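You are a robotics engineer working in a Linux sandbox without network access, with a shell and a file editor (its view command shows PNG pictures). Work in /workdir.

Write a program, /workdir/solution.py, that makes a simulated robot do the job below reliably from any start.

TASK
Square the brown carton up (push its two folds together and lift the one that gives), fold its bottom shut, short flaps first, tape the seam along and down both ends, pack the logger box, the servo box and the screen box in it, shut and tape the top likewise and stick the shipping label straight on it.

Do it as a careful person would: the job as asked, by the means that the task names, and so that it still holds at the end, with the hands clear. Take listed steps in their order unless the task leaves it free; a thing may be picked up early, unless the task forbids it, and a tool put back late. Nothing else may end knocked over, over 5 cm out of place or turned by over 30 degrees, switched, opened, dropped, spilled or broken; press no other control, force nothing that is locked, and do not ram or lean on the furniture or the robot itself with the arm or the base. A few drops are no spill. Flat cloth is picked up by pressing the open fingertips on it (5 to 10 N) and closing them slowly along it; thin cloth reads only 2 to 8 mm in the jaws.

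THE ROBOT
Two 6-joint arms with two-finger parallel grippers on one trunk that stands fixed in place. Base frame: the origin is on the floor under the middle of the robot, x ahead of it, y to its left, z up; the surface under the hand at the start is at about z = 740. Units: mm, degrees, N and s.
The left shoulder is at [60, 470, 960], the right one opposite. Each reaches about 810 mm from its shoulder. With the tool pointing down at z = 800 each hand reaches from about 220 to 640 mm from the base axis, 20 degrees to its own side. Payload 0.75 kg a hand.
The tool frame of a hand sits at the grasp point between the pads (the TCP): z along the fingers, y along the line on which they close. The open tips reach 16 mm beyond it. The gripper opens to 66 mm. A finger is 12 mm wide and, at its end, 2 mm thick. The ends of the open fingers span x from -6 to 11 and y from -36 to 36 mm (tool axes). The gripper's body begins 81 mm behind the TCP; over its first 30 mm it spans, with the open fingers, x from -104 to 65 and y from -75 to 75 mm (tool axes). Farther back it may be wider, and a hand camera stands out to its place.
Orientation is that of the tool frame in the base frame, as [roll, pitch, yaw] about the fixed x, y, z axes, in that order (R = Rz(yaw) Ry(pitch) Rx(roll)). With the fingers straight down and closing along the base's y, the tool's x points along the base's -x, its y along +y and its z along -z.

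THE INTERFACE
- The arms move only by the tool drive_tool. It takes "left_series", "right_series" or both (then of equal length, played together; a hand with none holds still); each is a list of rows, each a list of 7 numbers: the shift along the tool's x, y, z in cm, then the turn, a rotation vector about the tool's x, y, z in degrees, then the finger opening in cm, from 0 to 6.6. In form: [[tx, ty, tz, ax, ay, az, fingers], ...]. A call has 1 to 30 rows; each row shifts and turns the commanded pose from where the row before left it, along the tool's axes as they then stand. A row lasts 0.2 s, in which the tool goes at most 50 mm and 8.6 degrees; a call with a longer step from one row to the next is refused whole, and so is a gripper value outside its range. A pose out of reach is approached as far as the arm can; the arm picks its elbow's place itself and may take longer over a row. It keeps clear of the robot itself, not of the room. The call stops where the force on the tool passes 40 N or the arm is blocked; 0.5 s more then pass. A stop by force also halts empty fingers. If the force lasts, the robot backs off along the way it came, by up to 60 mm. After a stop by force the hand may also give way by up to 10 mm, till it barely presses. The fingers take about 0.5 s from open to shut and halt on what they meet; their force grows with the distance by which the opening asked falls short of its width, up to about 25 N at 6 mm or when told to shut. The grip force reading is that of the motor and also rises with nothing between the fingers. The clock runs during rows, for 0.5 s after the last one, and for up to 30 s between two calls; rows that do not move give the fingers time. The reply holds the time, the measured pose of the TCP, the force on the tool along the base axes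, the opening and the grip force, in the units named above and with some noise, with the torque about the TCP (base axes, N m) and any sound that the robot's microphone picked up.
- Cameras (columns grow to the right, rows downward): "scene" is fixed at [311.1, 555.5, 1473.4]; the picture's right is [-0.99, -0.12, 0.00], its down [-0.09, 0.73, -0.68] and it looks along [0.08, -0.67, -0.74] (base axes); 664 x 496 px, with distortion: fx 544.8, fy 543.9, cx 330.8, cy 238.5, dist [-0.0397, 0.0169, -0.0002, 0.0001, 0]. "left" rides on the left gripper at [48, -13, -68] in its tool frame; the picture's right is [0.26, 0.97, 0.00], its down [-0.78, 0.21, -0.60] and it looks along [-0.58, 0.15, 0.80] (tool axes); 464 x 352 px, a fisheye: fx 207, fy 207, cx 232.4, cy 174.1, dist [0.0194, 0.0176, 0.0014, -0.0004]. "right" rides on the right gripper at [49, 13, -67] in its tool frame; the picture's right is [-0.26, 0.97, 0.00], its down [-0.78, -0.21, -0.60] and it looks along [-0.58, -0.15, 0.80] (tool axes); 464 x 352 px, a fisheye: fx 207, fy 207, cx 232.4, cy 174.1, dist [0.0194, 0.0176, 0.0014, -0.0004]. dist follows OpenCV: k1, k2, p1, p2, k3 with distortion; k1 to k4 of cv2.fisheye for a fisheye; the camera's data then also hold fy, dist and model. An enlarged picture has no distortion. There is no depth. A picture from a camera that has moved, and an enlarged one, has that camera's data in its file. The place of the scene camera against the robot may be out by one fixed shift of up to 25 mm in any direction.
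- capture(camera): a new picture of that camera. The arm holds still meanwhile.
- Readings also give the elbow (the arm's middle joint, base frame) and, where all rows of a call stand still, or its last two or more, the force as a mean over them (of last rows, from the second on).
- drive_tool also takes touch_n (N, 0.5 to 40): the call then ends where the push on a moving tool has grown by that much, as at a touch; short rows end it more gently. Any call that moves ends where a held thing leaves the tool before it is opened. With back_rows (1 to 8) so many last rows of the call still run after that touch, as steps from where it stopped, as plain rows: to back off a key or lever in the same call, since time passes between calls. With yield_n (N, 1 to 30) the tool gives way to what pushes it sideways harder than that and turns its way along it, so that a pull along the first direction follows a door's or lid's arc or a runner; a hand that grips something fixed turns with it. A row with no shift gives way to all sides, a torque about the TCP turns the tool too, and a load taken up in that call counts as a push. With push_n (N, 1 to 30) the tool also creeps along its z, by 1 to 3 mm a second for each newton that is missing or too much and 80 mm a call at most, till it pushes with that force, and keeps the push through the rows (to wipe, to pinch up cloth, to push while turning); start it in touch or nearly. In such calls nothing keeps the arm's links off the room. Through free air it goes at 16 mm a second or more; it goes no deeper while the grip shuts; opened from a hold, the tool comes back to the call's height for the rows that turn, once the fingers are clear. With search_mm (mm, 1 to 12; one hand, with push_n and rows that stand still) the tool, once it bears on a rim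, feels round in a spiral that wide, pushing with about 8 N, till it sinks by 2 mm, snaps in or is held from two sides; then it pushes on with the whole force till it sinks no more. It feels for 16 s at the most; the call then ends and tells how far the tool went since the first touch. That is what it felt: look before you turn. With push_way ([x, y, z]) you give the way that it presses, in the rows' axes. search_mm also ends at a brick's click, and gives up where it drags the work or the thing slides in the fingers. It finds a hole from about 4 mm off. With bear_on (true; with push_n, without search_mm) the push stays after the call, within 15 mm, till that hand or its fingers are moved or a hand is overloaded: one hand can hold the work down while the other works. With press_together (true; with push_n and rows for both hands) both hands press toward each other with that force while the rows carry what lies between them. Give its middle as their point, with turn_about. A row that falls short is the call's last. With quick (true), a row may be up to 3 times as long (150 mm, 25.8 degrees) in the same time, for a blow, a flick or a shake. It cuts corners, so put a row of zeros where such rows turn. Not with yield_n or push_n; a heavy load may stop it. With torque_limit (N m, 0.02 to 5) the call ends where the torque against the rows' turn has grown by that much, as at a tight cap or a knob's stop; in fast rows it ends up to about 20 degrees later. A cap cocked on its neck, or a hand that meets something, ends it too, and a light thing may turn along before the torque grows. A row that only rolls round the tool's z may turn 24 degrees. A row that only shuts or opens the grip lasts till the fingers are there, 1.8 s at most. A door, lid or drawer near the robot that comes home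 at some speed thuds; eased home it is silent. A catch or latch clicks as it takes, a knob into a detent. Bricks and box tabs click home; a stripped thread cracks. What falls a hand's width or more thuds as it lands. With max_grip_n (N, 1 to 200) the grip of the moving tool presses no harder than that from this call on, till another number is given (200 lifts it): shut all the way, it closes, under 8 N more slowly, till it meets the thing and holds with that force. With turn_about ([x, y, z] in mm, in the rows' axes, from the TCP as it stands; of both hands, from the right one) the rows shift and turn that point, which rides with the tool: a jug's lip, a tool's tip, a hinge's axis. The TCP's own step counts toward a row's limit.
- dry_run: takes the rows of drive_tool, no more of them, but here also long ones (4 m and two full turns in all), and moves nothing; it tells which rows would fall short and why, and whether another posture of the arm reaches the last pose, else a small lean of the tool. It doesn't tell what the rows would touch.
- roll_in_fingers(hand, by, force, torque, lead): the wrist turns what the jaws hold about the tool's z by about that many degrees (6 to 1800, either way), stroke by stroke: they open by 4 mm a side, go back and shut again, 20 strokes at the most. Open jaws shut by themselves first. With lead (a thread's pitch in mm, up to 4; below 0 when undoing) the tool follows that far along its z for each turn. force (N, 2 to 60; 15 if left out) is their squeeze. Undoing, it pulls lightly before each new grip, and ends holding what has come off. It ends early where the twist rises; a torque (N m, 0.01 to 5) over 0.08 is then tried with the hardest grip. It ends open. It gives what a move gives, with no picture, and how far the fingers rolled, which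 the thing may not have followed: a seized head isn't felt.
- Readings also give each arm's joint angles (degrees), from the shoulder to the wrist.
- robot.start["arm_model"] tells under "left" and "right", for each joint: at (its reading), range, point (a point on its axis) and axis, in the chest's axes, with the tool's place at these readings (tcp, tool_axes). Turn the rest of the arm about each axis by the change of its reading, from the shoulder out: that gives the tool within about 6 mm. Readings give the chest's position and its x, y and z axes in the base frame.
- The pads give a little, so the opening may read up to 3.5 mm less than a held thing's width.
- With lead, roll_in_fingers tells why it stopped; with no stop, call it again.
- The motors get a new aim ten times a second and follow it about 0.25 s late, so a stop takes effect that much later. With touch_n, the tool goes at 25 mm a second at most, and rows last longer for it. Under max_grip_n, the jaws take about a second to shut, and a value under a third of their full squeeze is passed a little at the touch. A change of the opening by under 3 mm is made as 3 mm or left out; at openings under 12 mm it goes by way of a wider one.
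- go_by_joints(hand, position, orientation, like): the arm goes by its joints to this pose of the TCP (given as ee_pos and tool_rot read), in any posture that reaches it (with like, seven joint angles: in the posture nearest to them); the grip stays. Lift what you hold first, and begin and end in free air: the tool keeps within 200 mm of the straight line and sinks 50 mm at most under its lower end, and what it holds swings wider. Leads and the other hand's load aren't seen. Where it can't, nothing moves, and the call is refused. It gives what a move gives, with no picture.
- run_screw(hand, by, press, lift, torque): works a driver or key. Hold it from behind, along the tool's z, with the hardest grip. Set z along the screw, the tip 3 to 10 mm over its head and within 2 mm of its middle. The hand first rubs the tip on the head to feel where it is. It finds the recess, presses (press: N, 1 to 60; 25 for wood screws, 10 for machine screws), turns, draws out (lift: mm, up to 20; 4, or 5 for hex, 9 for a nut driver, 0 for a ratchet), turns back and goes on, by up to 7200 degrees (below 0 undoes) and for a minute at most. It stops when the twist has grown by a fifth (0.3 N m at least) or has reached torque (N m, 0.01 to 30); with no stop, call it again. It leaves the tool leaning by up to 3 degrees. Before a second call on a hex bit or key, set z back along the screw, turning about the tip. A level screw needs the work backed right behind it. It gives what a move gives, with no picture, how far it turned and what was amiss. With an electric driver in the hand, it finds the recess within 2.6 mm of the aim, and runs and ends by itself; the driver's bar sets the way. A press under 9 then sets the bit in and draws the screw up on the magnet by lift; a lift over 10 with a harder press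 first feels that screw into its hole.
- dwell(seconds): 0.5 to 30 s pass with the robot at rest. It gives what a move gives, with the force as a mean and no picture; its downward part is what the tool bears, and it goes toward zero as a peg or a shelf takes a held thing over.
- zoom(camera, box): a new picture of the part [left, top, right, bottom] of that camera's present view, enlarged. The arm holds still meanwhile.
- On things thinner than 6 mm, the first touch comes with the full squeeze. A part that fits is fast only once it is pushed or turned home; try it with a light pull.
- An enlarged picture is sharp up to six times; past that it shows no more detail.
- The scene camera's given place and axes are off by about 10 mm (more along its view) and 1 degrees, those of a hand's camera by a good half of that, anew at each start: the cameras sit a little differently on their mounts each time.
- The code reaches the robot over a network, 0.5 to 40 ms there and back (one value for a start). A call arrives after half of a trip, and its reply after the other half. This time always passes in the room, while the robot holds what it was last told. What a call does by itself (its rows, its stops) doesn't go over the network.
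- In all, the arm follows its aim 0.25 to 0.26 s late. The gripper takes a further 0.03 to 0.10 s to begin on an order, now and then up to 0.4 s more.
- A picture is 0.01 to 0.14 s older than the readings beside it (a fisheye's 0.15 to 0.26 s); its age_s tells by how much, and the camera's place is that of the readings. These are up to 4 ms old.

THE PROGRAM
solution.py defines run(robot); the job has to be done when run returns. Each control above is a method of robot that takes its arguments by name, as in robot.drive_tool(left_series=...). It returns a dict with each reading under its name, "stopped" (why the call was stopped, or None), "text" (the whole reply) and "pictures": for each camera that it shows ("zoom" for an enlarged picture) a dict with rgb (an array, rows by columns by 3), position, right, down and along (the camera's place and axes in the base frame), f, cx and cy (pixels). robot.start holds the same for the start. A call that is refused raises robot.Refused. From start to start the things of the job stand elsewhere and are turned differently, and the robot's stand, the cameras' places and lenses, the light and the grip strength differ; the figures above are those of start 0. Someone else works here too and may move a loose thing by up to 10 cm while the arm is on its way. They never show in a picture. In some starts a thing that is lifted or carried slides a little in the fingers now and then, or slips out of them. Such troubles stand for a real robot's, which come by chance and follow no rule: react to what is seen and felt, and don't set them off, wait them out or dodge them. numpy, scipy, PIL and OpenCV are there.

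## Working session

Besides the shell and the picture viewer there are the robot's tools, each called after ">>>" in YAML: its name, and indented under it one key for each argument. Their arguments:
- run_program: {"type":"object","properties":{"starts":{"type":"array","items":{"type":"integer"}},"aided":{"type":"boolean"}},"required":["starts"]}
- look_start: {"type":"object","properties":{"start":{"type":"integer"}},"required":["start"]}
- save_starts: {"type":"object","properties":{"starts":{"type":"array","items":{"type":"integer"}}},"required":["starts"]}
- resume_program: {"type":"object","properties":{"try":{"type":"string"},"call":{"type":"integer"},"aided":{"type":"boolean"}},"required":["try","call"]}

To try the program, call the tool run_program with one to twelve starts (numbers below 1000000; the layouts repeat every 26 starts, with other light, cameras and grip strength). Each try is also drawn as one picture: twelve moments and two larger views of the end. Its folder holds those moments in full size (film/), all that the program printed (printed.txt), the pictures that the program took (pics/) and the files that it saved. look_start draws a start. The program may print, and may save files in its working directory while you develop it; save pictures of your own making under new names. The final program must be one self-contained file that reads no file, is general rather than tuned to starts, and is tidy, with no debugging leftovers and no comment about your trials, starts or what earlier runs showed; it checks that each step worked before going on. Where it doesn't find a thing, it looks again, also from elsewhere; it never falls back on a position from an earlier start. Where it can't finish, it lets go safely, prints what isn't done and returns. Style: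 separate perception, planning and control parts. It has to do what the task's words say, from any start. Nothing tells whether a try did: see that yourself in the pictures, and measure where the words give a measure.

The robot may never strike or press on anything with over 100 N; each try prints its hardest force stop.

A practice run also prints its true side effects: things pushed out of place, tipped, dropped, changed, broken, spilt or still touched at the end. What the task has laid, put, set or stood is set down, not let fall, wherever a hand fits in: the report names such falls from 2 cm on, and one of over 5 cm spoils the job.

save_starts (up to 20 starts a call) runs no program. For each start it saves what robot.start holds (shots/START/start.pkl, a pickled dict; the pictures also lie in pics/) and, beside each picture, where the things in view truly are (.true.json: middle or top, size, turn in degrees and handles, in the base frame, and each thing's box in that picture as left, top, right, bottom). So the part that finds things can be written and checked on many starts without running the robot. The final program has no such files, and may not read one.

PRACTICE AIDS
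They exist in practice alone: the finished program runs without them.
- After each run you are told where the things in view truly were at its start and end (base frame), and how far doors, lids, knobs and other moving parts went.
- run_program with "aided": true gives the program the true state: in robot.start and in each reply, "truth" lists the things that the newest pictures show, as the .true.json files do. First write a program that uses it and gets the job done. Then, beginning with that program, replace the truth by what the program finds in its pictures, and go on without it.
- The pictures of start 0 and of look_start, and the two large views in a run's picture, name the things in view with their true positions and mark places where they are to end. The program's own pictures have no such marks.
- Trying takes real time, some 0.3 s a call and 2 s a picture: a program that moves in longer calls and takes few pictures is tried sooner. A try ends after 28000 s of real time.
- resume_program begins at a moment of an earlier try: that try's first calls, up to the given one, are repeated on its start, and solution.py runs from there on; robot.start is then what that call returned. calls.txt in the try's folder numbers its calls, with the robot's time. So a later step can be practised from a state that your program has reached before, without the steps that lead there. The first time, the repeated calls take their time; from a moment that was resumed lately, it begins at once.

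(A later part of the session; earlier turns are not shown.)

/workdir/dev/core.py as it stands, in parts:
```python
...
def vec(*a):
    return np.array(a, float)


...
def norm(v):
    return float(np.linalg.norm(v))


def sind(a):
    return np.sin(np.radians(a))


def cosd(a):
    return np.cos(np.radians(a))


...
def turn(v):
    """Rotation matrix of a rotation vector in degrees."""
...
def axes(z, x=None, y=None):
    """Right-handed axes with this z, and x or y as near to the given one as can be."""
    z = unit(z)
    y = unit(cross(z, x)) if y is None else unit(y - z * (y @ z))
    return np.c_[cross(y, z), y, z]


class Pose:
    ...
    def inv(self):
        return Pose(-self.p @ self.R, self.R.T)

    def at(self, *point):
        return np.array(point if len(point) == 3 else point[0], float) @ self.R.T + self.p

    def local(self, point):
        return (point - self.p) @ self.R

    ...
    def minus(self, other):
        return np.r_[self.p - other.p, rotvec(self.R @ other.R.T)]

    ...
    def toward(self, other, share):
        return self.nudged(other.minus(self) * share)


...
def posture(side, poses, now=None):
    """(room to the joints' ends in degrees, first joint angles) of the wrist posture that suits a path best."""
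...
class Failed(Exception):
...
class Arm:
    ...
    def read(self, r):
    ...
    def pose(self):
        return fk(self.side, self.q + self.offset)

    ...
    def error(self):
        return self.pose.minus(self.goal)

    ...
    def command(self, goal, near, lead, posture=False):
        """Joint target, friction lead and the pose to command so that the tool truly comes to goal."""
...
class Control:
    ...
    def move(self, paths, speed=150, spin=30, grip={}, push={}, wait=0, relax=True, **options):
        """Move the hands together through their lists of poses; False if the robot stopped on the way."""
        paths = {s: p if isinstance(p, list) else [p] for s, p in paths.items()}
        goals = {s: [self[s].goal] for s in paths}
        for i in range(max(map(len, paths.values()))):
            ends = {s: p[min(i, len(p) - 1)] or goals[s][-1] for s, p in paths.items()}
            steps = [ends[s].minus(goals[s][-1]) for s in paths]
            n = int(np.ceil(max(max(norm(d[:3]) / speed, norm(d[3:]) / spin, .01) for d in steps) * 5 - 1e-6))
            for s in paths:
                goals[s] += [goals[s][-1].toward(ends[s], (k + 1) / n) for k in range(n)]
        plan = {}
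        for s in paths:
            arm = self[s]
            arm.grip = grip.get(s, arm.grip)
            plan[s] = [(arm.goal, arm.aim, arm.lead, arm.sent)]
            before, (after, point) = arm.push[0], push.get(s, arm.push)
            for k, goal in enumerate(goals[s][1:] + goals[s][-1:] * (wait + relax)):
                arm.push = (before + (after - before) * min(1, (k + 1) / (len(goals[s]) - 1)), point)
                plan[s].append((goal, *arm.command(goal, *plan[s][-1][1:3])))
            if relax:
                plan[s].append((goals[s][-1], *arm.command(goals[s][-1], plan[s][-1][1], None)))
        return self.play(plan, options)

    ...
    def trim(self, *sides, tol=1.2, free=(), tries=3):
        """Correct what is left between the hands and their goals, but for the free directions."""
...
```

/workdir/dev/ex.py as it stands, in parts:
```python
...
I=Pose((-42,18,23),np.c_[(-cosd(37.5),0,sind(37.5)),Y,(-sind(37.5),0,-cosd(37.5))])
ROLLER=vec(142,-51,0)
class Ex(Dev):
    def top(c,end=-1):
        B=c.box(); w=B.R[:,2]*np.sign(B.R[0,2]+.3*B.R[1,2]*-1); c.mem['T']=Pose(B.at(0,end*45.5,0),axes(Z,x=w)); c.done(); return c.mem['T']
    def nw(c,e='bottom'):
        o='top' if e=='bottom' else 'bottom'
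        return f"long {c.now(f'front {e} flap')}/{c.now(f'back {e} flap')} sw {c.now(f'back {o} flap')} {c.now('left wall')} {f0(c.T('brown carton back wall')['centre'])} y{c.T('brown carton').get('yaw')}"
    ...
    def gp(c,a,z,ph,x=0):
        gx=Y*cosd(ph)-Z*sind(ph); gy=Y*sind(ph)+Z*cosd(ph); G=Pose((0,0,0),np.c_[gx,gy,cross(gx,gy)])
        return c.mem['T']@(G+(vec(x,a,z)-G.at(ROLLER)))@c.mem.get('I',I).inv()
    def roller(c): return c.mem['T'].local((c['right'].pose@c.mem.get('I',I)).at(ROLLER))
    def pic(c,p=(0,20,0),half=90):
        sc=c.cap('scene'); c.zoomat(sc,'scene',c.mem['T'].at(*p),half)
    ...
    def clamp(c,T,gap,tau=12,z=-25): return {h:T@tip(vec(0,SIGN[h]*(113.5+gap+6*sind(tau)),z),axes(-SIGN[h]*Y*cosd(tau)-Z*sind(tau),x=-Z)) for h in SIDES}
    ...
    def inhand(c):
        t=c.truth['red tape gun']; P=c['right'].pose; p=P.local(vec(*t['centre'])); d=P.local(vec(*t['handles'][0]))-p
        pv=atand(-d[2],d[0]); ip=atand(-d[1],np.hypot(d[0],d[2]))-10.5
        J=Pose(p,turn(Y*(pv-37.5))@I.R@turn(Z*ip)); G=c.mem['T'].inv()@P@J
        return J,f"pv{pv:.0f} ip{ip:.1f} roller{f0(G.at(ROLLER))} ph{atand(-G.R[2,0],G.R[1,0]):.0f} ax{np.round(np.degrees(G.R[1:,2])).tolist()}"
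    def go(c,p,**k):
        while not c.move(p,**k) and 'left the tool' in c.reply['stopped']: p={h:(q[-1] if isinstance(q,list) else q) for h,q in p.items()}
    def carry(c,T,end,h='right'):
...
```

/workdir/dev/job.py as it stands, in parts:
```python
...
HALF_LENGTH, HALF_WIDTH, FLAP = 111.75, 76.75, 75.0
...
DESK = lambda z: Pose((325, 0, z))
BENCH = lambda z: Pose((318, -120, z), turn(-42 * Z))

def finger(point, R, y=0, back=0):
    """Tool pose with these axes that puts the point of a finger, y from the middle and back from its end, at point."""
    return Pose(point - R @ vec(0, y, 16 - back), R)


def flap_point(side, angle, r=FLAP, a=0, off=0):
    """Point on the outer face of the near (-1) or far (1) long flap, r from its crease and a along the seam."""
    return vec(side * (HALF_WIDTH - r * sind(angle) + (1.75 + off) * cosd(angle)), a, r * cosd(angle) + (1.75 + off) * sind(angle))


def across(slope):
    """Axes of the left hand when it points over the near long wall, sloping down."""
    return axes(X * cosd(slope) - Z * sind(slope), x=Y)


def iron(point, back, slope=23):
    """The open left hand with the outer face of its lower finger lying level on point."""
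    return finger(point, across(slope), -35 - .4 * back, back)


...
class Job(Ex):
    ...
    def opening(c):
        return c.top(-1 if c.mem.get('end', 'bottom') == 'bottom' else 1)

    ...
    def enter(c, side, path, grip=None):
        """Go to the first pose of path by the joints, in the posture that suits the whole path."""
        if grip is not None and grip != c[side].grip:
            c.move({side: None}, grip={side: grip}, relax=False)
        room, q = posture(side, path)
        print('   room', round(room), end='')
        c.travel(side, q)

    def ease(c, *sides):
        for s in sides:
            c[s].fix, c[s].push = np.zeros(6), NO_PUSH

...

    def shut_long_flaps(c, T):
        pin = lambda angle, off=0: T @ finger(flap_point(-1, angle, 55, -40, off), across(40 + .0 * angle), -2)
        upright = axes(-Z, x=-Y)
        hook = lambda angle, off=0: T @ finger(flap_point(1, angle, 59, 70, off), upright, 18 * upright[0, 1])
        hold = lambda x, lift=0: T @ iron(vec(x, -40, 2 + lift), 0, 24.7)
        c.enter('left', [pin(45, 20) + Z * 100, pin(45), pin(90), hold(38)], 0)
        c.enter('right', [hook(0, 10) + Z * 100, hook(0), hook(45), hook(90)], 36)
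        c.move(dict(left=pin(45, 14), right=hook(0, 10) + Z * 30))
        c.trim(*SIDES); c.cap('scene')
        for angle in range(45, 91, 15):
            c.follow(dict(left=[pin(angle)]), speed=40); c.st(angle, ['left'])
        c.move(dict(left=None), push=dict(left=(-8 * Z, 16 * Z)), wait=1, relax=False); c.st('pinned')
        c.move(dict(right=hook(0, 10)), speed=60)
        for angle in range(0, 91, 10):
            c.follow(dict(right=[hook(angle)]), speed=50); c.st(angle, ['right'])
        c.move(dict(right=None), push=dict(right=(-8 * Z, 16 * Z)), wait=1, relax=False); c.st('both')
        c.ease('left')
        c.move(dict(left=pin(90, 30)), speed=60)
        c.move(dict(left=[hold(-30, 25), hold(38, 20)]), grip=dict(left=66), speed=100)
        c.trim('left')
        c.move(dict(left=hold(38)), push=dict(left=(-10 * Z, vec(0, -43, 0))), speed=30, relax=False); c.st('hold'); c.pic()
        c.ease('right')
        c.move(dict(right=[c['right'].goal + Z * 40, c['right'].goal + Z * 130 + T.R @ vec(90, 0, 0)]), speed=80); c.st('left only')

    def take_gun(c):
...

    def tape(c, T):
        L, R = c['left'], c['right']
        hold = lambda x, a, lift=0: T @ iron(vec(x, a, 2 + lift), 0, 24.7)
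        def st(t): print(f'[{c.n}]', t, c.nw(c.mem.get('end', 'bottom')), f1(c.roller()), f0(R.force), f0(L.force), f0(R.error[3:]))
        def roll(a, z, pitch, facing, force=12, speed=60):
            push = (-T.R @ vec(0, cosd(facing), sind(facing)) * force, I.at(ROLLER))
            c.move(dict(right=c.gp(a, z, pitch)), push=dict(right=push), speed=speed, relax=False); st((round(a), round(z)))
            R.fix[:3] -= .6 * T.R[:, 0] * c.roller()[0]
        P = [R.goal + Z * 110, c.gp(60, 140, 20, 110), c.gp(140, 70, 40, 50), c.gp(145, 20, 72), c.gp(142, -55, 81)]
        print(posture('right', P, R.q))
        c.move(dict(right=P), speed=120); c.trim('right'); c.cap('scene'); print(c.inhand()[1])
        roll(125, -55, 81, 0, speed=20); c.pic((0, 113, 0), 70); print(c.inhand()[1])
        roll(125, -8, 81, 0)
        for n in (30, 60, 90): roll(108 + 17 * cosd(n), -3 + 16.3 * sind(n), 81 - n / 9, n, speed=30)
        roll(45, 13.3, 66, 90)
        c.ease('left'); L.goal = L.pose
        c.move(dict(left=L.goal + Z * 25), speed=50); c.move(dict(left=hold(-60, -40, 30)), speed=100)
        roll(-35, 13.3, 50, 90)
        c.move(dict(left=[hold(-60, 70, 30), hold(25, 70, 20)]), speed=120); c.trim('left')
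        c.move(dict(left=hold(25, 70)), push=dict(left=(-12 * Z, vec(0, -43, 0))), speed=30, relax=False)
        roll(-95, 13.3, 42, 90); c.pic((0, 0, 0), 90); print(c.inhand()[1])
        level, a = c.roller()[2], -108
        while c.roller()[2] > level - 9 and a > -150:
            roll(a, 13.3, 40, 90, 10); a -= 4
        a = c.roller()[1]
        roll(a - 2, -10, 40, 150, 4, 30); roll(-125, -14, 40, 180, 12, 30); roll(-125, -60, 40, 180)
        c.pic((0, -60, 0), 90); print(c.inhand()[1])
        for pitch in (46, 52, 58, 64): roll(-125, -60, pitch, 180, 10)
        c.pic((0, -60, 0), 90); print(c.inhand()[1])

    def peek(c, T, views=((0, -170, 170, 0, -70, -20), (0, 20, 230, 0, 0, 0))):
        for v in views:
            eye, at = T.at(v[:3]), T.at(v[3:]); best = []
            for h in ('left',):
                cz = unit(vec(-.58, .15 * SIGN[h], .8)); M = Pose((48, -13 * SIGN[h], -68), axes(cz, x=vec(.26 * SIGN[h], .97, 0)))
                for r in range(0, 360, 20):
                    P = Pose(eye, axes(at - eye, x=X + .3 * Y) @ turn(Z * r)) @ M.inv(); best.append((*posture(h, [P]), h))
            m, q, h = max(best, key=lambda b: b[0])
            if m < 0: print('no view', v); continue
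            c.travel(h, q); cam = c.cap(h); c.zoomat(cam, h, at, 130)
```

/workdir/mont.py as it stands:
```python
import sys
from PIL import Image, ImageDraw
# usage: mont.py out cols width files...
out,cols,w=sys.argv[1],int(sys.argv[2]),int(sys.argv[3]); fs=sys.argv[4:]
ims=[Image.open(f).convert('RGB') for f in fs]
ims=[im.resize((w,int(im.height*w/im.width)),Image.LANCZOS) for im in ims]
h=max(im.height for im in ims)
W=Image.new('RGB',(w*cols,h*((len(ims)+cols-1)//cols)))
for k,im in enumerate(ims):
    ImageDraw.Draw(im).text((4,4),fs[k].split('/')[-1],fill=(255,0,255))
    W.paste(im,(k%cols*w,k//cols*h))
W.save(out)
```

```bash
cd /workdir && python3 mont.py tmp/m.png 2 660 runs/074_start0/pics/*zoom.png
```

```text
(no output)
```

View /workdir/tmp/m.png

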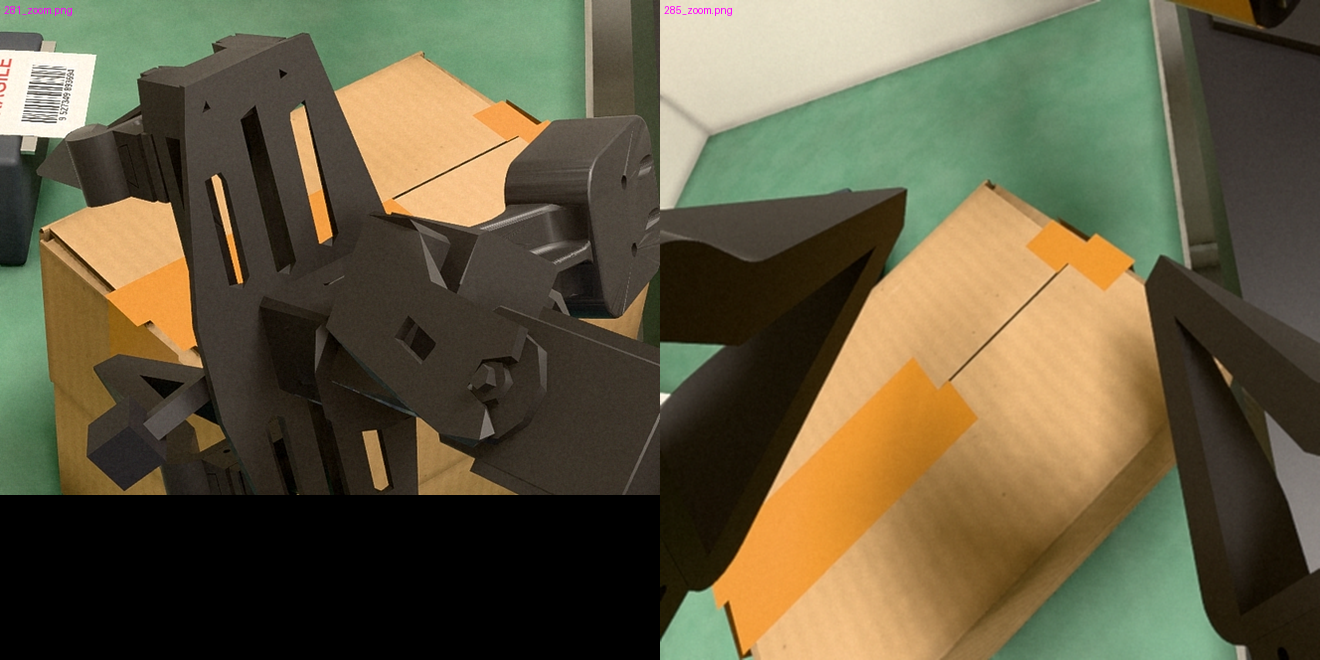

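```bash
cd /workdir
python3 - <<'E'
s=open('dev/job.py').read()
a=s.index("    def tape(c, T):"); b=s.index("    def peek(")
s=s[:a]+'''    def roll(c, T, steps, speed=70):
        """Roll through (along, height, pitch, facing, force) in one go."""
        poses = [c.gp(a, z, pitch) for a, z, pitch, _, _ in steps]
        pushes = [-T.R @ vec(0, cosd(facing), sind(facing)) * force for *_, facing, force in steps]
        c.move(dict(right=poses), push=dict(right=(pushes, I.at(ROLLER))), speed=speed, relax=False)
        c['right'].fix[:3] -= .6 * T.R[:, 0] * c.roller()[0]
        print(f'[{c.n}]', f0(steps[-1]), f1(c.roller()), f0(c['right'].force), f0(c['right'].error[3:]))

    def tape(c, T):
        L, R = c['left'], c['right']
        hold = lambda x, a, lift=0: T @ iron(vec(x, a, 2 + lift), 0, 24.7)
        look = lambda: (c.cap('scene'), print('      ', c.inhand()[1], c.nw(c.mem.get('end', 'bottom'))))
        P = [R.goal + Z * 110, c.gp(60, 140, 20, 110), c.gp(140, 70, 40, 50), c.gp(145, 20, 72), c.gp(140, -55, 81)]
        c.move(dict(right=P), speed=120); c.trim('right'); look()
        c.roll(T, [(131, -55, 81, 0, 0), (125, -55, 81, 0, 12), (125, -54, 81, 0, 12), (125, -6, 81, 0, 12), (123, 6, 81, 30, 11), (116, 12, 80, 60, 11),
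                   (105, 13.3, 79, 90, 11), (45, 13.3, 78, 90, 11)], 50); look()
        c.ease('left'); L.goal = L.pose
        c.move(dict(left=L.goal + Z * 25), speed=50); c.move(dict(left=hold(-70, -40, 30)), speed=100)
        c.move(dict(left=hold(-70, 70, 30)))
        c.roll(T, [(-75, 13.3, 78, 90, 11)])
        c.move(dict(left=hold(25, 70, 20)), speed=120); c.trim('left')
        c.move(dict(left=hold(25, 70)), push=dict(left=(-12 * Z, vec(0, -43, 0))), speed=30, relax=False); look()
        c.roll(T, [(-95, 13.3, 66, 90, 10)])
        level, a = c.roller()[2], -99
        while c.roller()[2] > level - 4.5 and a > -140:
            a -= 4; c.roll(T, [(a, 13.3, 66, 90, 10)])
        look()
        _, a, z = c.roller()
        c.roll(T, [(a - 2, z - 2, 50, 125, 8), (a - 6, z - 9, 40, 155, 8), (a - 7, z - 18, 37, 180, 11), (a - 7, -60, 37, 180, 11)], 50); look()
        for pitch in (46, 51, 56):
            c.roll(T, [(a - 7, -60, pitch, 180, 8)])
            if 'snap' in c.reply['text']: break
        look()
        c.ease('right')
        c.move(dict(right=[c.gp(-165, -60, 45), c.gp(-190, 70, 35)]), speed=100)
        c.ease('left'); L.goal = L.pose
        c.move(dict(left=[L.goal + Z * 30, L.goal + Z * 110 + T.R @ vec(-120, 120, 0)]), speed=100)

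    def return_gun(c):
        R = c['right']; down = c.mem['G'] @ I.inv()
        P = [down + Z * 170, down + Z * 25]; print(posture('right', P, R.q))
        c.move(dict(right=P), speed=130); c.trim('right'); c.cap('scene'); c.gun()
        c.move(dict(right=down - Z * 1), speed=30); R.load = (0, Z); c.move(dict(right=None))
        c.move(dict(right=None), grip=dict(right=44), wait=3)
        c.move(dict(right=[down - down.R[:, 2] * 60, down - down.R[:, 2] * 60 + Z * 120]), speed=100); c.cap('scene'); c.gun()

'''+s[b:]
open('dev/job.py','w').write(s)
s=open('dev/core.py').read()
a=s.index("        goals = {s: [self[s].goal] for s in paths}"); b=s.index("            if relax:\n")
s=s[:a]+'''        count = max(map(len, paths.values()))
        goals = {s: [(self[s].goal, self[s].push[0])] for s in paths}
        for i in range(count):
            ends = {s: p[min(i, len(p) - 1)] or goals[s][-1][0] for s, p in paths.items()}
            steps = [ends[s].minus(goals[s][-1][0]) for s in paths]
            n = int(np.ceil(max(max(norm(d[:3]) / speed, norm(d[3:]) / spin, .01) for d in steps) * 5 - 1e-6))
            for s in paths:
                (pose, before), after = goals[s][-1], np.broadcast_to(push.get(s, self[s].push)[0], (count, 3))[i]
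                goals[s] += [(pose.toward(ends[s], k / n), before + (after - before) * k / n) for k in range(1, n + 1)]
        plan = {}
        for s in paths:
            arm = self[s]
            arm.grip = grip.get(s, arm.grip)
            plan[s] = [(arm.goal, arm.aim, arm.lead, arm.sent)]
            for goal, force in goals[s][1:] + goals[s][-1:] * (wait + relax):
                arm.push = (force, push.get(s, arm.push)[1])
                plan[s].append((goal, *arm.command(goal, *plan[s][-1][1:3])))
'''+s[b:]
s=s.replace("plan[s].append((goals[s][-1], *arm.command(goals[s][-1], plan[s][-1][1], None)))","plan[s].append((goal, *arm.command(goal, plan[s][-1][1], None)))")
open('dev/core.py','w').write(s)
E
cat > solution.py <<'E'
import sys; sys.path.insert(0,'/workdir/dev')
from job import *
def run(robot):
    c=Job(robot,0); T=c.mem['T']; c.cap('scene')
    c.tape(T); c.return_gun(); c.pic((0,0,0),90); c.opening()
    c.peek(T,((-120,-190,90,0,-100,-20),))
E
```

```text
(no output)
```

>>> resume_program:
  try: "073_start0"
  call: 191
  aided: true

```text
start 0: the program crashed; ended at 303 s after 38 calls; force stops 4, the hardest at 40 N; side effects: parcel gun is still touched; picture: runs/075_start0/film.png
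truly, at the start (base frame, mm): brown carton middle [324.0, -44.0, 742.0], turned -94.0 degrees; logger box middle [542.0, 143.0, 760.0], turned -27.0 degrees; brown carton inside top [284.0, -41.0, 818.0], turned -94.0 degrees; servo box middle [605.0, -196.0, 757.0], turned 141.0 degrees; screen box middle [520.0, -31.0, 755.0], turned 75.0 degrees; shipping label middle [539.0, -321.0, 815.0], turned -87.0 degrees; brown carton back top flap middle [396.0, -200.0, 751.0], turned to 0.0 degrees (shut 90.0, open 0.0); brown carton back wall middle [312.0, -194.0, 751.0], turned to 178.0 degrees (shut 90.0, open 0.0); brown carton back bottom flap middle [229.0, -187.0, 751.0], turned to 0.0 degrees (shut 90.0, open 0.0); brown carton front top flap middle [407.0, -51.0, 742.0], turned to 0.0 degrees (shut 90.0, open 0.0); label feeder middle [565.0, -320.0, 777.0], turned -87.0 degrees; brown carton left top flap middle [406.0, -15.0, 748.0], turned to 0.0 degrees (shut 90.0, open 0.0); brown carton left wall middle [327.0, -9.0, 748.0], turned to 2.0 degrees (shut 90.0, open 0.0); brown carton front bottom flap middle [240.0, -38.0, 742.0], turned to 0.0 degrees (shut 90.0, open 0.0); brown carton left bottom flap middle [247.0, -3.0, 748.0], turned to 0.0 degrees (shut 90.0, open 0.0); red tape gun middle [458.0, -501.0, 769.0], turned 3.0 degrees
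truly, at the end (base frame, mm): brown carton middle [309.0, -193.0, 861.0], turned 176.0 degrees; logger box middle [542.0, 143.0, 760.0], turned -27.0 degrees; brown carton inside top [303.0, -270.0, 901.0], turned 176.0 degrees; servo box middle [605.0, -196.0, 757.0], turned 141.0 degrees; screen box middle [520.0, -31.0, 755.0], turned 75.0 degrees; shipping label middle [539.0, -321.0, 815.0], turned -87.0 degrees; red tape gun middle [215.0, -256.0, 1031.0], turned 10.0 degrees; brown carton front bottom flap middle [306.0, -231.0, 907.0], turned to 90.0 degrees (shut 90.0, open 0.0); brown carton right bottom flap middle [230.0, -264.0, 903.0], turned to 89.7 degrees (shut 90.0, open 0.0); brown carton left bottom flap middle [377.0, -275.0, 903.0], turned to 89.7 degrees (shut 90.0, open 0.0); brown carton right wall middle [192.0, -262.0, 861.0], turned to 90.2 degrees (shut 90.0, open 0.0); brown carton back bottom flap middle [300.0, -316.0, 930.0], turned to 52.9 degrees (shut 90.0, open 0.0); brown carton left wall middle [415.0, -278.0, 861.0], turned to 90.2 degrees (shut 90.0, open 0.0); brown carton front top flap middle [308.0, -194.0, 778.0], turned to 1.5 degrees (shut 90.0, open 0.0); brown carton back wall middle [298.0, -346.0, 861.0], turned to 89.8 degrees (shut 90.0, open 0.0); brown carton left top flap middle [415.0, -278.0, 781.0], turned to 0.2 degrees (shut 90.0, open 0.0)
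truly, parts that move: brown carton back top flap turns from 90 (shut) to 0 (open) degrees: 0 at the start, 0 to 0 on the way, 0 at the end; brown carton back wall turns from 90 (shut) to 0 (open) degrees: 178 at the start, 87.6 to 178 on the way, 89.8 at the end; brown carton back bottom flap turns from 90 (shut) to 0 (open) degrees: 0 at the start, 0 to 90 on the way, 52.9 at the end; brown carton front top flap turns from 90 (shut) to 0 (open) degrees: 0 at the start, -1.3 to 2.3 on the way, 1.5 at the end; brown carton left top flap turns from 90 (shut) to 0 (open) degrees: 0 at the start, 0 to 0.2 on the way, 0.2 at the end; brown carton left wall turns from 90 (shut) to 0 (open) degrees: 2 at the start, 2 to 92.4 on the way, 90.2 at the end; brown carton front bottom flap turns from 90 (shut) to 0 (open) degrees: 0 at the start, 0 to 90 on the way, 90 at the end; brown carton left bottom flap turns from 90 (shut) to 0 (open) degrees: 0 at the start, 0 to 89.7 on the way, 89.7 at the end
138.0
[220] STOP stopped in row 3 (right hand): the force on the tool passed its limit at 40 N (the readings are from after the
[220] [-95 13 66 90 10] [3.2 101.5 -102.6] [-18 -13 -7] [0 0 0]
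[221] STOP stopped in row 7 (right hand): the force on the tool passed its limit at 40 N (the readings are from after the
[221] [-103 13 66 90 10] [28.0 79.2 -78.8] [-12 -6 -5] [0 0 0]
[222] [-107 13 66 90 10] [-12.5 -88.4 25.0] [12 7 3] [2 -4 2]
[223] [-111 13 66 90 10] [-4.3 -95.0 24.8] [12 7 3] [2 -4 2]
[224] [-115 13 66 90 10] [-9.5 -120.3 15.6] [9 7 2] [-1 1 -0]
[225] [-119 13 66 90 10] [-4.4 -122.8 16.8] [8 6 2] [-1 1 -0]
[226] [-123 13 66 90 10] [-2.7 -125.4 16.6] [8 6 1] [-0 0 0]
[227] [-127 13 66 90 10] [-0.4 -129.3 17.0] [9 5 1] [-0 0 0]
[228] [-131 13 66 90 10] [1.6 -134.9 15.3] [7 4 0] [-1 1 -0]
[229] [-135 13 66 90 10] [1.3 -138.5 15.1] [8 6 0] [-1 0 -0]
[230] [-139 13 66 90 10] [0.8 -142.2 15.9] [9 6 1] [-0 0 -0]
[231] [-143 13 66 90 10] [-0.4 -145.4 15.8] [10 6 1] [-0 0 0]
       pv14 ip0.4 roller[75 -145 26] ph66 ax[-9.0, 21.0] long 80.1/39.3 sw 1.8 90.3 [298 -345 861] y176.0
[233] [-152 -60 37 180 11] [3.3 -120.7 -18.0] [-3 2 11] [5 -9 1]
       pv14 ip7.8 roller[77 -111 15] ph17 ax[-19.0, 13.0] long 90.0/53.6 sw 1.8 90.2 [298 -348 861] y176.0
[235] [-152 -60 46 180 8] [1.4 -118.7 -24.3] [-9 -3 0] [5 -8 2]
[236] [-152 -60 51 180 8] [-0.8 -116.4 -25.1] [-8 -1 -2] [5 -8 2]
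[237] [-152 -60 56 180 8] [-0.8 -114.3 -25.8] [-7 -3 0] [5 -9 2]
       pv7 ip9.7 roller[94 -97 17] ph33 ax[-18.0, 23.0] long 90.0/52.9 sw 1.8 90.2 [298 -346 861] y176.0
Traceback (most recent call last):
  File "solution.py", line 5, in run
    c.tape(T); c.return_gun(); c.pic((0,0,0),90); c.opening()
    ~~~~~~^^^
  File "/workdir/dev/job.py", line 191, in tape
    c.move(dict(right=[c.gp(-165, -60, 45), c.gp(-190, 70, 35)]), speed=100)
    ~~~~~~^^^^^^^^^^^^^^^^^^^^^^^^^^^^^^^^^^^^^^^^^^^^^^^^^^^^^^^^^^^^^^^^^^
  File "/workdir/dev/core.py", line 296, in move
    plan[s].append((goal, *arm.command(goal, *plan[s][-1][1:3])))
                           ~~~~~~~~~~~^^^^^^^^^^^^^^^^^^^^^^^^^
  File "/workdir/dev/core.py", line 229, in command
    raise Failed(f'the {self.side} hand cannot reach {goal.p.round()}')
core.Failed: the right hand cannot reach [  91. -341. 1094.]
```

```bash
cd /workdir && cut -c1-200 runs/075_start0/printed.txt | head -14; python3 mont.py tmp/m.png 2 660 runs/075_start0/pics/*zoom.png
```

```text
resumed; match 0.04 call 200
       pv38 ip0.3 roller[-0 142 -55] ph81 ax[-0.0, -0.0] long 89.5/90.0 sw 1.8 92.4 [381 -180 861] y-136.0
[208] STOP stopped in row 3 (right hand): the force on the tool passed its limit at 40 N (the readings are from after the
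[208] [45 13 78 90 11] [0.8 126.2 -71.1] [-21 -14 -8] [0 0 0]
       pv38 ip0.8 roller[-0 131 -71] ph83 ax[-1.0, -0.0] long 88.9/88.9 sw 1.8 92.4 [381 -180 861] y-136.0
[213] STOP stopped in row 3 (right hand): the force on the tool passed its limit at 40 N (the readings are from after the
[213] [-75 13 78 90 11] [2.7 111.7 -94.9] [-13 -9 -6] [0 0 0]
       pv37 ip1.1 roller[2 118 -95] ph84 ax[-1.0, -0.0] long 89.3/90.0 sw 1.8 92.2 [371 -198 861] y-138.0
[220] STOP stopped in row 3 (right hand): the force on the tool passed its limit at 40 N (the readings are from after the
[220] [-95 13 66 90 10] [3.2 101.5 -102.6] [-18 -13 -7] [0 0 0]
[221] STOP stopped in row 7 (right hand): the force on the tool passed its limit at 40 N (the readings are from after the
[221] [-103 13 66 90 10] [28.0 79.2 -78.8] [-12 -6 -5] [0 0 0]
[222] [-107 13 66 90 10] [-12.5 -88.4 25.0] [12 7 3] [2 -4 2]
[223] [-111 13 66 90 10] [-4.3 -95.0 24.8] [12 7 3] [2 -4 2]Traceback (most recent call last):
  File "/workdir/mont.py", line 5, in <module>
    ims=[Image.open(f).convert('RGB') for f in fs]
         ~~~~~~~~~~^^^
    fp = builtins.open(filename, "rb")
FileNotFoundError: [Errno 2] No such file or directory: 'runs/075_start0/pics/*zoom.png'
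```

View /workdir/tmp/m.png

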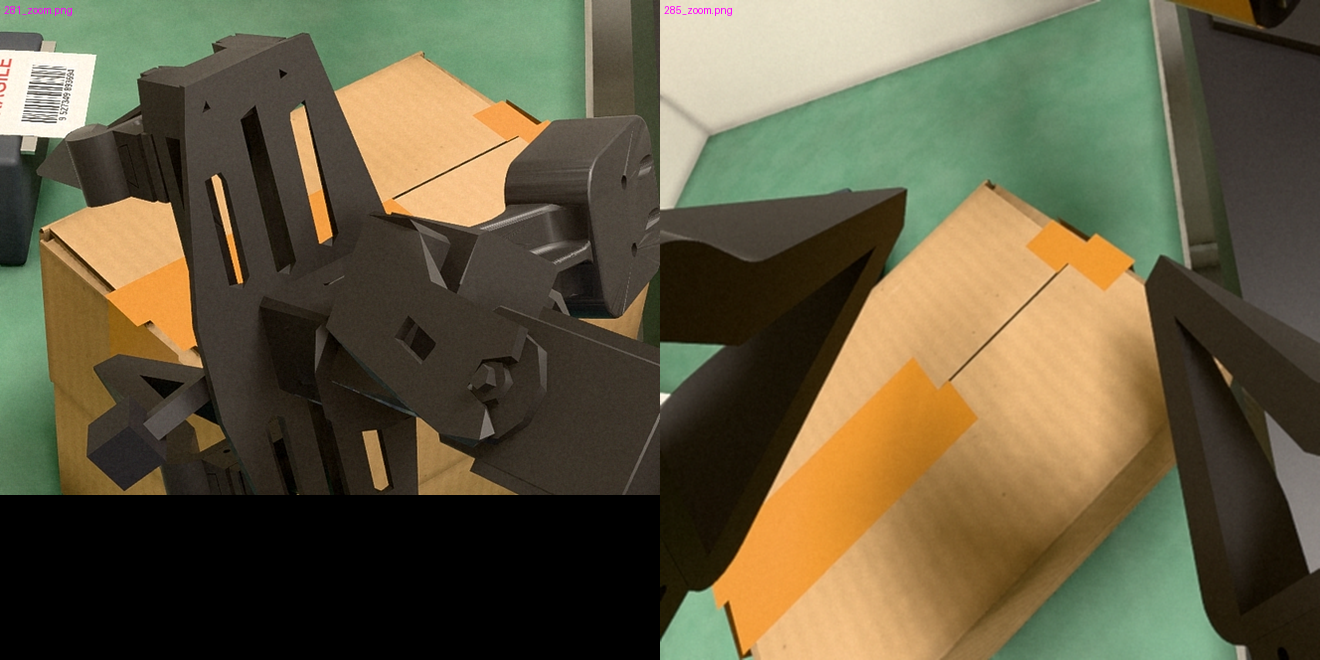

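```bash
cd /workdir && cat > tmp/s10.py <<'E'
import sys; sys.path.insert(0,'/workdir/dev')
from job import *
class C(Job):
    def __init__(s): s.mem={}
c=C()
def qs(h,P):
    m,q=posture(h,P); Q=[]
    if q is None: return -99,0
    for p in P:
        q=ik(h,p,q,None)
        if q is None: return -99,0
        Q.append(q)
    return m,min(q[2] for q in Q)
for z in (906,832):
  out=[]
  for th in (30,36,42,48,54):
    for x in (290,305,320,335):
      for y in (-120,-140,-160,-180):
        T=c.mem['T']=Pose((x,y,z),turn(-th*Z))
        if T.at(-78,-113,0)[0]<(190 if z==906 else 175): continue
        pin = lambda angle, off=0: T @ finger(flap_point(-1, angle, 55, -40, off), across(40), -2)
        upright = axes(-Z, x=-Y)
        hook = lambda angle, off=0: T @ finger(flap_point(1, angle, 59, 70, off), upright, 18 * upright[0, 1])
        hold = lambda x,a, lift=0: T @ iron(vec(x, a, 2 + lift), 0, 24.7)
        r=dict(L=qs('left',[pin(45,20)+Z*50,pin(45),pin(90),hold(38,-40,20),hold(38,-40),hold(-70,70,30),hold(25,70)]),
          hook=qs('right',[hook(0,10)+Z*30,hook(0),hook(90)]),
          far=qs('right',[c.gp(140,20,72),c.gp(140,-55,80),c.gp(125,-6,80),c.gp(105,13,79)]),
          tape=qs('right',[c.gp(105,13,79),c.gp(0,13,78),c.gp(-75,13,78),c.gp(-115,13,66),c.gp(-125,-10,37),c.gp(-125,-60,37),c.gp(-125,-60,56),c.gp(-165,-60,45)]))
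        best=(-99,)
        for tau in (8,14):
          for az in (0,):
            D=Pose((325,0,z)); P=[D]+[D.toward(T,k/4)+Z*20 for k in range(5)]
            best=max(best,(min(posture(h,[c.clamp(p,0,tau)[h] for p in P])[0] for h in SIDES),tau))
        score=min(r['L'][0],r['hook'][0],r['tape'][0],r['far'][0],(r['far'][1]-35)*1.5,(r['L'][1]-30),best[0]+10)
        out.append((round(score),th,x,y,{k:(round(v[0]),round(v[1])) for k,v in r.items()},round(best[0]),best[1:]))
  for o in sorted(out,key=lambda o:-o[0])[:8]: print(z,*o)
E
python3 tmp/s10.py
```

```text
906 -1 36 320 -160 {'L': (8, 31), 'hook': (34, 63), 'far': (17, 34), 'tape': (13, 44)} 2 (8,)
906 -23 36 320 -140 {'L': (16, 46), 'hook': (32, 58), 'far': (-3, 19), 'tape': (17, 37)} 4 (8,)
906 -89 42 335 -140 {'L': (18, 51), 'hook': (31, 56), 'far': (-3, 19), 'tape': (21, 37)} -99 ()
906 -89 42 335 -160 {'L': (12, 39), 'hook': (33, 61), 'far': (20, 33), 'tape': (16, 44)} -99 ()
906 -89 48 335 -120 {'L': (25, 66), 'hook': (30, 53), 'far': (6, 24), 'tape': (14, 39)} -99 ()
906 -89 48 335 -140 {'L': (21, 57), 'hook': (32, 59), 'far': (24, 35), 'tape': (14, 46)} -99 ()
906 -89 48 335 -160 {'L': (16, 47), 'hook': (34, 64), 'far': (26, 43), 'tape': (15, 51)} -99 ()
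906 -89 48 335 -180 {'L': (9, 32), 'hook': (36, 68), 'far': (26, 49), 'tape': (12, 56)} -99 ()
832 10 36 305 -120 {'L': (15, 62), 'hook': (34, 69), 'far': (20, 46), 'tape': (17, 56)} 0 (14,)
832 8 36 320 -140 {'L': (9, 50), 'hook': (35, 70), 'far': (20, 46), 'tape': (20, 56)} -2 (14,)
832 6 30 305 -140 {'L': (6, 44), 'hook': (37, 72), 'far': (20, 47), 'tape': (25, 56)} 1 (14,)
832 5 30 320 -140 {'L': (5, 42), 'hook': (36, 68), 'far': (16, 39), 'tape': (23, 50)} 6 (14,)
832 4 30 305 -120 {'L': (12, 55), 'hook': (34, 66), 'far': (15, 38), 'tape': (25, 50)} 3 (14,)
832 4 36 305 -140 {'L': (10, 52), 'hook': (37, 74), 'far': (24, 53), 'tape': (18, 61)} -6 (14,)
832 4 36 320 -120 {'L': (14, 60), 'hook': (32, 65), 'far': (15, 37), 'tape': (20, 50)} 3 (14,)
832 4 36 335 -140 {'L': (8, 48), 'hook': (34, 66), 'far': (15, 38), 'tape': (23, 50)} -4 (14,)
```

```bash
cd /workdir && python3 - <<'E'
s=open('tmp/s10.py').read()
s=s.replace("(30,36,42,48,54)","(36,42,48,54,60)").replace("(290,305,320,335)","(305,320,335,350,365,380)").replace("(-120,-140,-160,-180)","(-100,-120,-140,-160,-180)")
a=s.index("        best=(-99,)"); b=s.index("  for o in sorted")
s=s[:a]+'''        score=min(r['L'][0],r['hook'][0],r['tape'][0]+4,r['far'][0],(r['far'][1]-35)*1.2,(r['L'][1]-30))
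        out.append((round(score),th,x,y,{k:(round(v[0]),round(v[1])) for k,v in r.items()}))
'''+s[b:].replace('[:8]','[:6]')
open('tmp/s10.py','w').write(s)
E
python3 tmp/s10.py
```

```text
906 14 54 335 -160 {'L': (19, 52), 'hook': (35, 66), 'far': (31, 51), 'tape': (10, 58)}
906 12 54 335 -140 {'L': (23, 62), 'hook': (34, 62), 'far': (29, 45), 'tape': (9, 53)}
906 12 60 335 -120 {'L': (13, 72), 'hook': (33, 60), 'far': (31, 48), 'tape': (8, 56)}
906 12 60 350 -140 {'L': (24, 63), 'hook': (33, 60), 'far': (30, 47), 'tape': (8, 54)}
906 12 60 350 -180 {'L': (14, 43), 'hook': (36, 69), 'far': (34, 56), 'tape': (8, 62)}
906 11 60 335 -140 {'L': (22, 65), 'hook': (35, 65), 'far': (33, 53), 'tape': (7, 60)}
832 13 36 305 -120 {'L': (15, 62), 'hook': (34, 69), 'far': (20, 46), 'tape': (17, 56)}
832 13 42 320 -120 {'L': (17, 66), 'hook': (33, 67), 'far': (20, 46), 'tape': (12, 56)}
832 13 42 320 -140 {'L': (13, 57), 'hook': (35, 72), 'far': (24, 53), 'tape': (13, 61)}
832 13 48 350 -140 {'L': (13, 58), 'hook': (32, 67), 'far': (20, 46), 'tape': (11, 56)}
832 12 42 335 -140 {'L': (12, 55), 'hook': (34, 68), 'far': (20, 46), 'tape': (15, 56)}
832 12 48 335 -120 {'L': (18, 69), 'hook': (31, 66), 'far': (20, 47), 'tape': (8, 57)}
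```

```bash
cd /workdir && python3 - <<'E'
s=open('dev/job.py').read()
s=s.replace("BENCH = lambda z: Pose((318, -120, z), turn(-42 * Z))","BENCH = lambda z: Pose((335, -155, z), turn(-52 * Z)) if z > 870 else Pose((322, -130, z), turn(-43 * Z))")
s=s.replace("    def shut_long_flaps(",'''    def carry(c, T, end, lift=10):
        """Move the open carton by its far flap."""
        def way(grasp):
            return [T @ grasp + Z * 70, T @ grasp] + [T.toward(end, k / 4) @ grasp + Z * lift for k in range(5)] + [end @ grasp]
        grasp = max((finger(vec(HALF_WIDTH, 0, 40), axes(-Z, x=s * Y)) for s in (1, -1)), key=lambda g: posture('right', way(g))[0])
        path, R = way(grasp), c['right']
        c.enter('right', path, 36)
        c.move(dict(right=path[1] + Z * 45)); c.trim('right')
        c.move(dict(right=path[1]), speed=80); c.trim('right')
        c.move(dict(right=None), grip=dict(right=1), wait=5); print('   pinched', R.gap, R.squeeze)
        R.load = (.09, grasp.local(vec(0, 0, -45)))
        c.move(dict(right=path[2:-1]), speed=80); c.trim('right', free=[Z])
        R.load = (0, Z)
        c.move(dict(right=path[-1]), speed=40)
        c.move(dict(right=None), grip=dict(right=30), wait=3)
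        c.move(dict(right=path[-1] + Z * 80), speed=100)

    def shut_long_flaps(''')
s=s.replace("c.gp(-190, 70, 35)]","c.gp(-165, 50, 45)]")
s=s.replace('''        c.move(dict(right=poses), push=dict(right=(pushes, I.at(ROLLER))), speed=speed, relax=False)
''','''        if not c.move(dict(right=poses), push=dict(right=(pushes, I.at(ROLLER))), speed=speed, relax=False): raise Failed('gun stopped')
''')
open('dev/job.py','w').write(s)
E
cat > solution.py <<'E'
import sys; sys.path.insert(0,'/workdir/dev')
from job import *
def run(robot):
    c=Job(robot,0); T=c.opening(); c.carry(T,BENCH(T.p[2])); T=c.opening(); c.shut_long_flaps(T); T=c.opening(); c.take_gun()
    c.tape(T); c.return_gun(); c.pic((0,0,0),90); c.opening()
    c.peek(T,((-120,-190,90,0,-100,-20),))
E
```

```text
(no output)
```

>>> resume_program:
  try: "071_start0"
  call: 128
  aided: true

```text
start 0: the program crashed; ended at 176 s after 2 calls; force stops 0; side effects: none; picture: runs/076_start0/film.png
truly, at the start (base frame, mm): brown carton middle [324.0, -44.0, 742.0], turned -94.0 degrees; logger box middle [542.0, 143.0, 760.0], turned -27.0 degrees; brown carton inside top [284.0, -41.0, 818.0], turned -94.0 degrees; servo box middle [605.0, -196.0, 757.0], turned 141.0 degrees; screen box middle [520.0, -31.0, 755.0], turned 75.0 degrees; shipping label middle [539.0, -321.0, 815.0], turned -87.0 degrees; brown carton back top flap middle [396.0, -200.0, 751.0], turned to 0.0 degrees (shut 90.0, open 0.0); brown carton back wall middle [312.0, -194.0, 751.0], turned to 178.0 degrees (shut 90.0, open 0.0); brown carton back bottom flap middle [229.0, -187.0, 751.0], turned to 0.0 degrees (shut 90.0, open 0.0); brown carton front top flap middle [407.0, -51.0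, 742.0], turned to 0.0 degrees (shut 90.0, open 0.0); label feeder middle [565.0, -320.0, 777.0], turned -87.0 degrees; brown carton left top flap middle [406.0, -15.0, 748.0], turned to 0.0 degrees (shut 90.0, open 0.0); brown carton left wall middle [327.0, -9.0, 748.0], turned to 2.0 degrees (shut 90.0, open 0.0); brown carton front bottom flap middle [240.0, -38.0, 742.0], turned to 0.0 degrees (shut 90.0, open 0.0); brown carton left bottom flap middle [247.0, -3.0, 748.0], turned to 0.0 degrees (shut 90.0, open 0.0); red tape gun middle [458.0, -501.0, 769.0], turned 3.0 degrees
truly, at the end (base frame, mm): brown carton middle [261.0, 0.0, 861.0], turned -94.0 degrees; logger box middle [542.0, 143.0, 760.0], turned -27.0 degrees; brown carton inside top [337.0, -6.0, 901.0], turned -94.0 degrees; servo box middle [605.0, -196.0, 757.0], turned 141.0 degrees; screen box middle [520.0, -31.0, 755.0], turned 75.0 degrees; shipping label middle [539.0, -321.0, 815.0], turned -87.0 degrees; brown carton right bottom flap middle [332.0, -79.0, 905.0], turned to 87.3 degrees (shut 90.0, open 0.0); brown carton left bottom flap middle [343.0, 68.0, 906.0], turned to 86.6 degrees (shut 90.0, open 0.0); brown carton right wall middle [329.0, -117.0, 861.0], turned to 90.3 degrees (shut 90.0, open 0.0); brown carton front bottom flap middle [290.0, -2.0, 932.0], turned to 49.9 degrees (shut 90.0, open 0.0); brown carton back bottom flap middle [415.0, -10.0, 945.0], turned to -0.7 degrees (shut 90.0, open 0.0); brown carton left wall middle [346.0, 106.0, 861.0], turned to 90.3 degrees (shut 90.0, open 0.0); brown carton right top flap middle [329.0, -117.0, 782.0], turned to -0.0 degrees (shut 90.0, open 0.0); brown carton back wall middle [414.0, -10.0, 861.0], turned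 to 89.7 degrees (shut 90.0, open 0.0); brown carton left top flap middle [346.0, 106.0, 782.0], turned to 0.0 degrees (shut 90.0, open 0.0); brown carton front top flap middle [260.0, 0.0, 778.0], turned to -0.5 degrees (shut 90.0, open 0.0)
truly, parts that move: brown carton back top flap turns from 90 (shut) to 0 (open) degrees: 0 at the start, 0 to 2.7 on the way, 2 at the end; brown carton back wall turns from 90 (shut) to 0 (open) degrees: 178 at the start, 88.1 to 178 on the way, 89.7 at the end; brown carton back bottom flap turns from 90 (shut) to 0 (open) degrees: 0 at the start, -0.7 to 0 on the way, -0.7 at the end; brown carton front top flap turns from 90 (shut) to 0 (open) degrees: 0 at the start, -3.7 to 6.1 on the way, -0.5 at the end; brown carton left top flap turns from 90 (shut) to 0 (open) degrees: 0 at the start, 0 to 0 on the way, 0 at the end; brown carton left wall turns from 90 (shut) to 0 (open) degrees: 2 at the start, 2 to 91.9 on the way, 90.3 at the end; brown carton front bottom flap turns from 90 (shut) to 0 (open) degrees: 0 at the start, 0 to 90 on the way, 49.9 at the end; brown carton left bottom flap turns from 90 (shut) to 0 (open) degrees: 0 at the start, 0 to 92.8 on the way, 86.6 at the end
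resumed; match 0.6 call 135
     box [338 -5 861] u[-0.07, -1.0, 0.0] v[-0.0, -0.0, -1.0] th90 bot(f,r,b,l) 50 87 -1 87 top -0 -0 - 0 res 0.9
   room -360Traceback (most recent call last):
  File "<frozen runpy>", line 203, in _run_module_as_main
  File "<frozen runpy>", line 88, in _run_code
  File "solution.py", line 4, in run
    c=Job(robot,0); T=c.opening(); c.carry(T,BENCH(T.p[2])); T=c.opening(); c.shut_long_flaps(T); T=c.opening(); c.take_gun()
                                   ~~~~~~~^^^^^^^^^^^^^^^^^
  File "/workdir/dev/job.py", line 128, in carry
    c.enter('right', path, 36)
    ~~~~~~~^^^^^^^^^^^^^^^^^^^
  File "/workdir/dev/job.py", line 80, in enter
    c.travel(side, q)
    ~~~~~~~~^^^^^^^^^
  File "/workdir/dev/job.py", line 66, in travel
    R = route(side, q, end, c.blocks(), balls(other, c[other].q + c[other].offset), c.mem.get('held', ()) if side == 'right' else ())
  File "/workdir/dev/plan.py", line 34, in route
    tight = [(q, room(q) - 2) for q in (start, end)]
                 ~~~~^^^
  File "/workdir/dev/plan.py", line 31, in <lambda>
    room = lambda q: clearance(balls(side, q, held), blocks, other)
                               ~~~~~^^^^^^^^^^^^^^^
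  File "/workdir/dev/plan.py", line 9, in balls
    tool, points, _ = chain(side, q)
                      ~~~~~^^^^^^^^^
  File "/workdir/dev/core.py", line 112, in chain
    upper = turn(-s * q[0] * Z) @ turn(q[1] * Y)
                      ~^^^
TypeError: 'NoneType' object is not subscriptable
```

```bash
cd /workdir && cut -c1-170 runs/076_start0/printed.txt | head -42; rm tmp/m.png; python3 mont.py tmp/m.png 2 660 runs/076_start0/pics/*zoom.png
```

```text
resumed; match 0.6 call 135
     box [338 -5 861] u[-0.07, -1.0, 0.0] v[-0.0, -0.0, -1.0] th90 bot(f,r,b,l) 50 87 -1 87 top -0 -0 - 0 res 0.9
   room -360Traceback (most recent call last):
  File "<frozen runpy>", line 203, in _run_module_as_main
  File "<frozen runpy>", line 88, in _run_code
  File "solution.py", line 4, in run
    c=Job(robot,0); T=c.opening(); c.carry(T,BENCH(T.p[2])); T=c.opening(); c.shut_long_flaps(T); T=c.opening(); c.take_gun()
                                   ~~~~~~~^^^^^^^^^^^^^^^^^
  File "/workdir/dev/job.py", line 128, in carry
    c.enter('right', path, 36)
    ~~~~~~~^^^^^^^^^^^^^^^^^^^
  File "/workdir/dev/job.py", line 80, in enter
    c.travel(side, q)
    ~~~~~~~~^^^^^^^^^
  File "/workdir/dev/job.py", line 66, in travel
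    R = route(side, q, end, c.blocks(), balls(other, c[other].q + c[other].offset), c.mem.get('held', ()) if side == 'right' else ())
  File "/workdir/dev/plan.py", line 34, in route
    tight = [(q, room(q) - 2) for q in (start, end)]
                 ~~~~^^^
  File "/workdir/dev/plan.py", line 31, in <lambda>
    room = lambda q: clearance(balls(side, q, held), blocks, other)
                               ~~~~~^^^^^^^^^^^^^^^
  File "/workdir/dev/plan.py", line 9, in balls
    tool, points, _ = chain(side, q)
                      ~~~~~^^^^^^^^^
  File "/workdir/dev/core.py", line 112, in chain
    upper = turn(-s * q[0] * Z) @ turn(q[1] * Y)
                      ~^^^
TypeError: 'NoneType' object is not subscriptableTraceback (most recent call last):
  File "/workdir/mont.py", line 5, in <module>
    ims=[Image.open(f).convert('RGB') for f in fs]
         ~~~~~~~~~~^^^
    fp = builtins.open(filename, "rb")
FileNotFoundError: [Errno 2] No such file or directory: 'runs/076_start0/pics/*zoom.png'
```

```bash
cd /workdir && python3 - <<'E'
s=open('dev/job.py').read()
s=s.replace("""grasp = max((finger(vec(HALF_WIDTH, 0, 40), axes(-Z, x=s * Y)) for s in (1, -1)), key=lambda g: posture('right', way(g))[0])""",
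"""grasps = [finger(vec(HALF_WIDTH, 0, 42), axes(Y * sind(lean) - Z * cosd(lean), y=s * X)) for s in (1, -1) for lean in (0, 15, 30)]
        grasp = max(grasps, key=lambda g: min(25, posture('right', way(g))[0]) - g.R[2, 2])""")
s=s.replace("""        print('   room', round(room), end='')
""","""        print('   room', round(room), end='')
        if room < 0: raise Failed(f'the {side} hand cannot reach {path[-1].p.round()}')
""")
open('dev/job.py','w').write(s)
E
```

```text
(no output)
```

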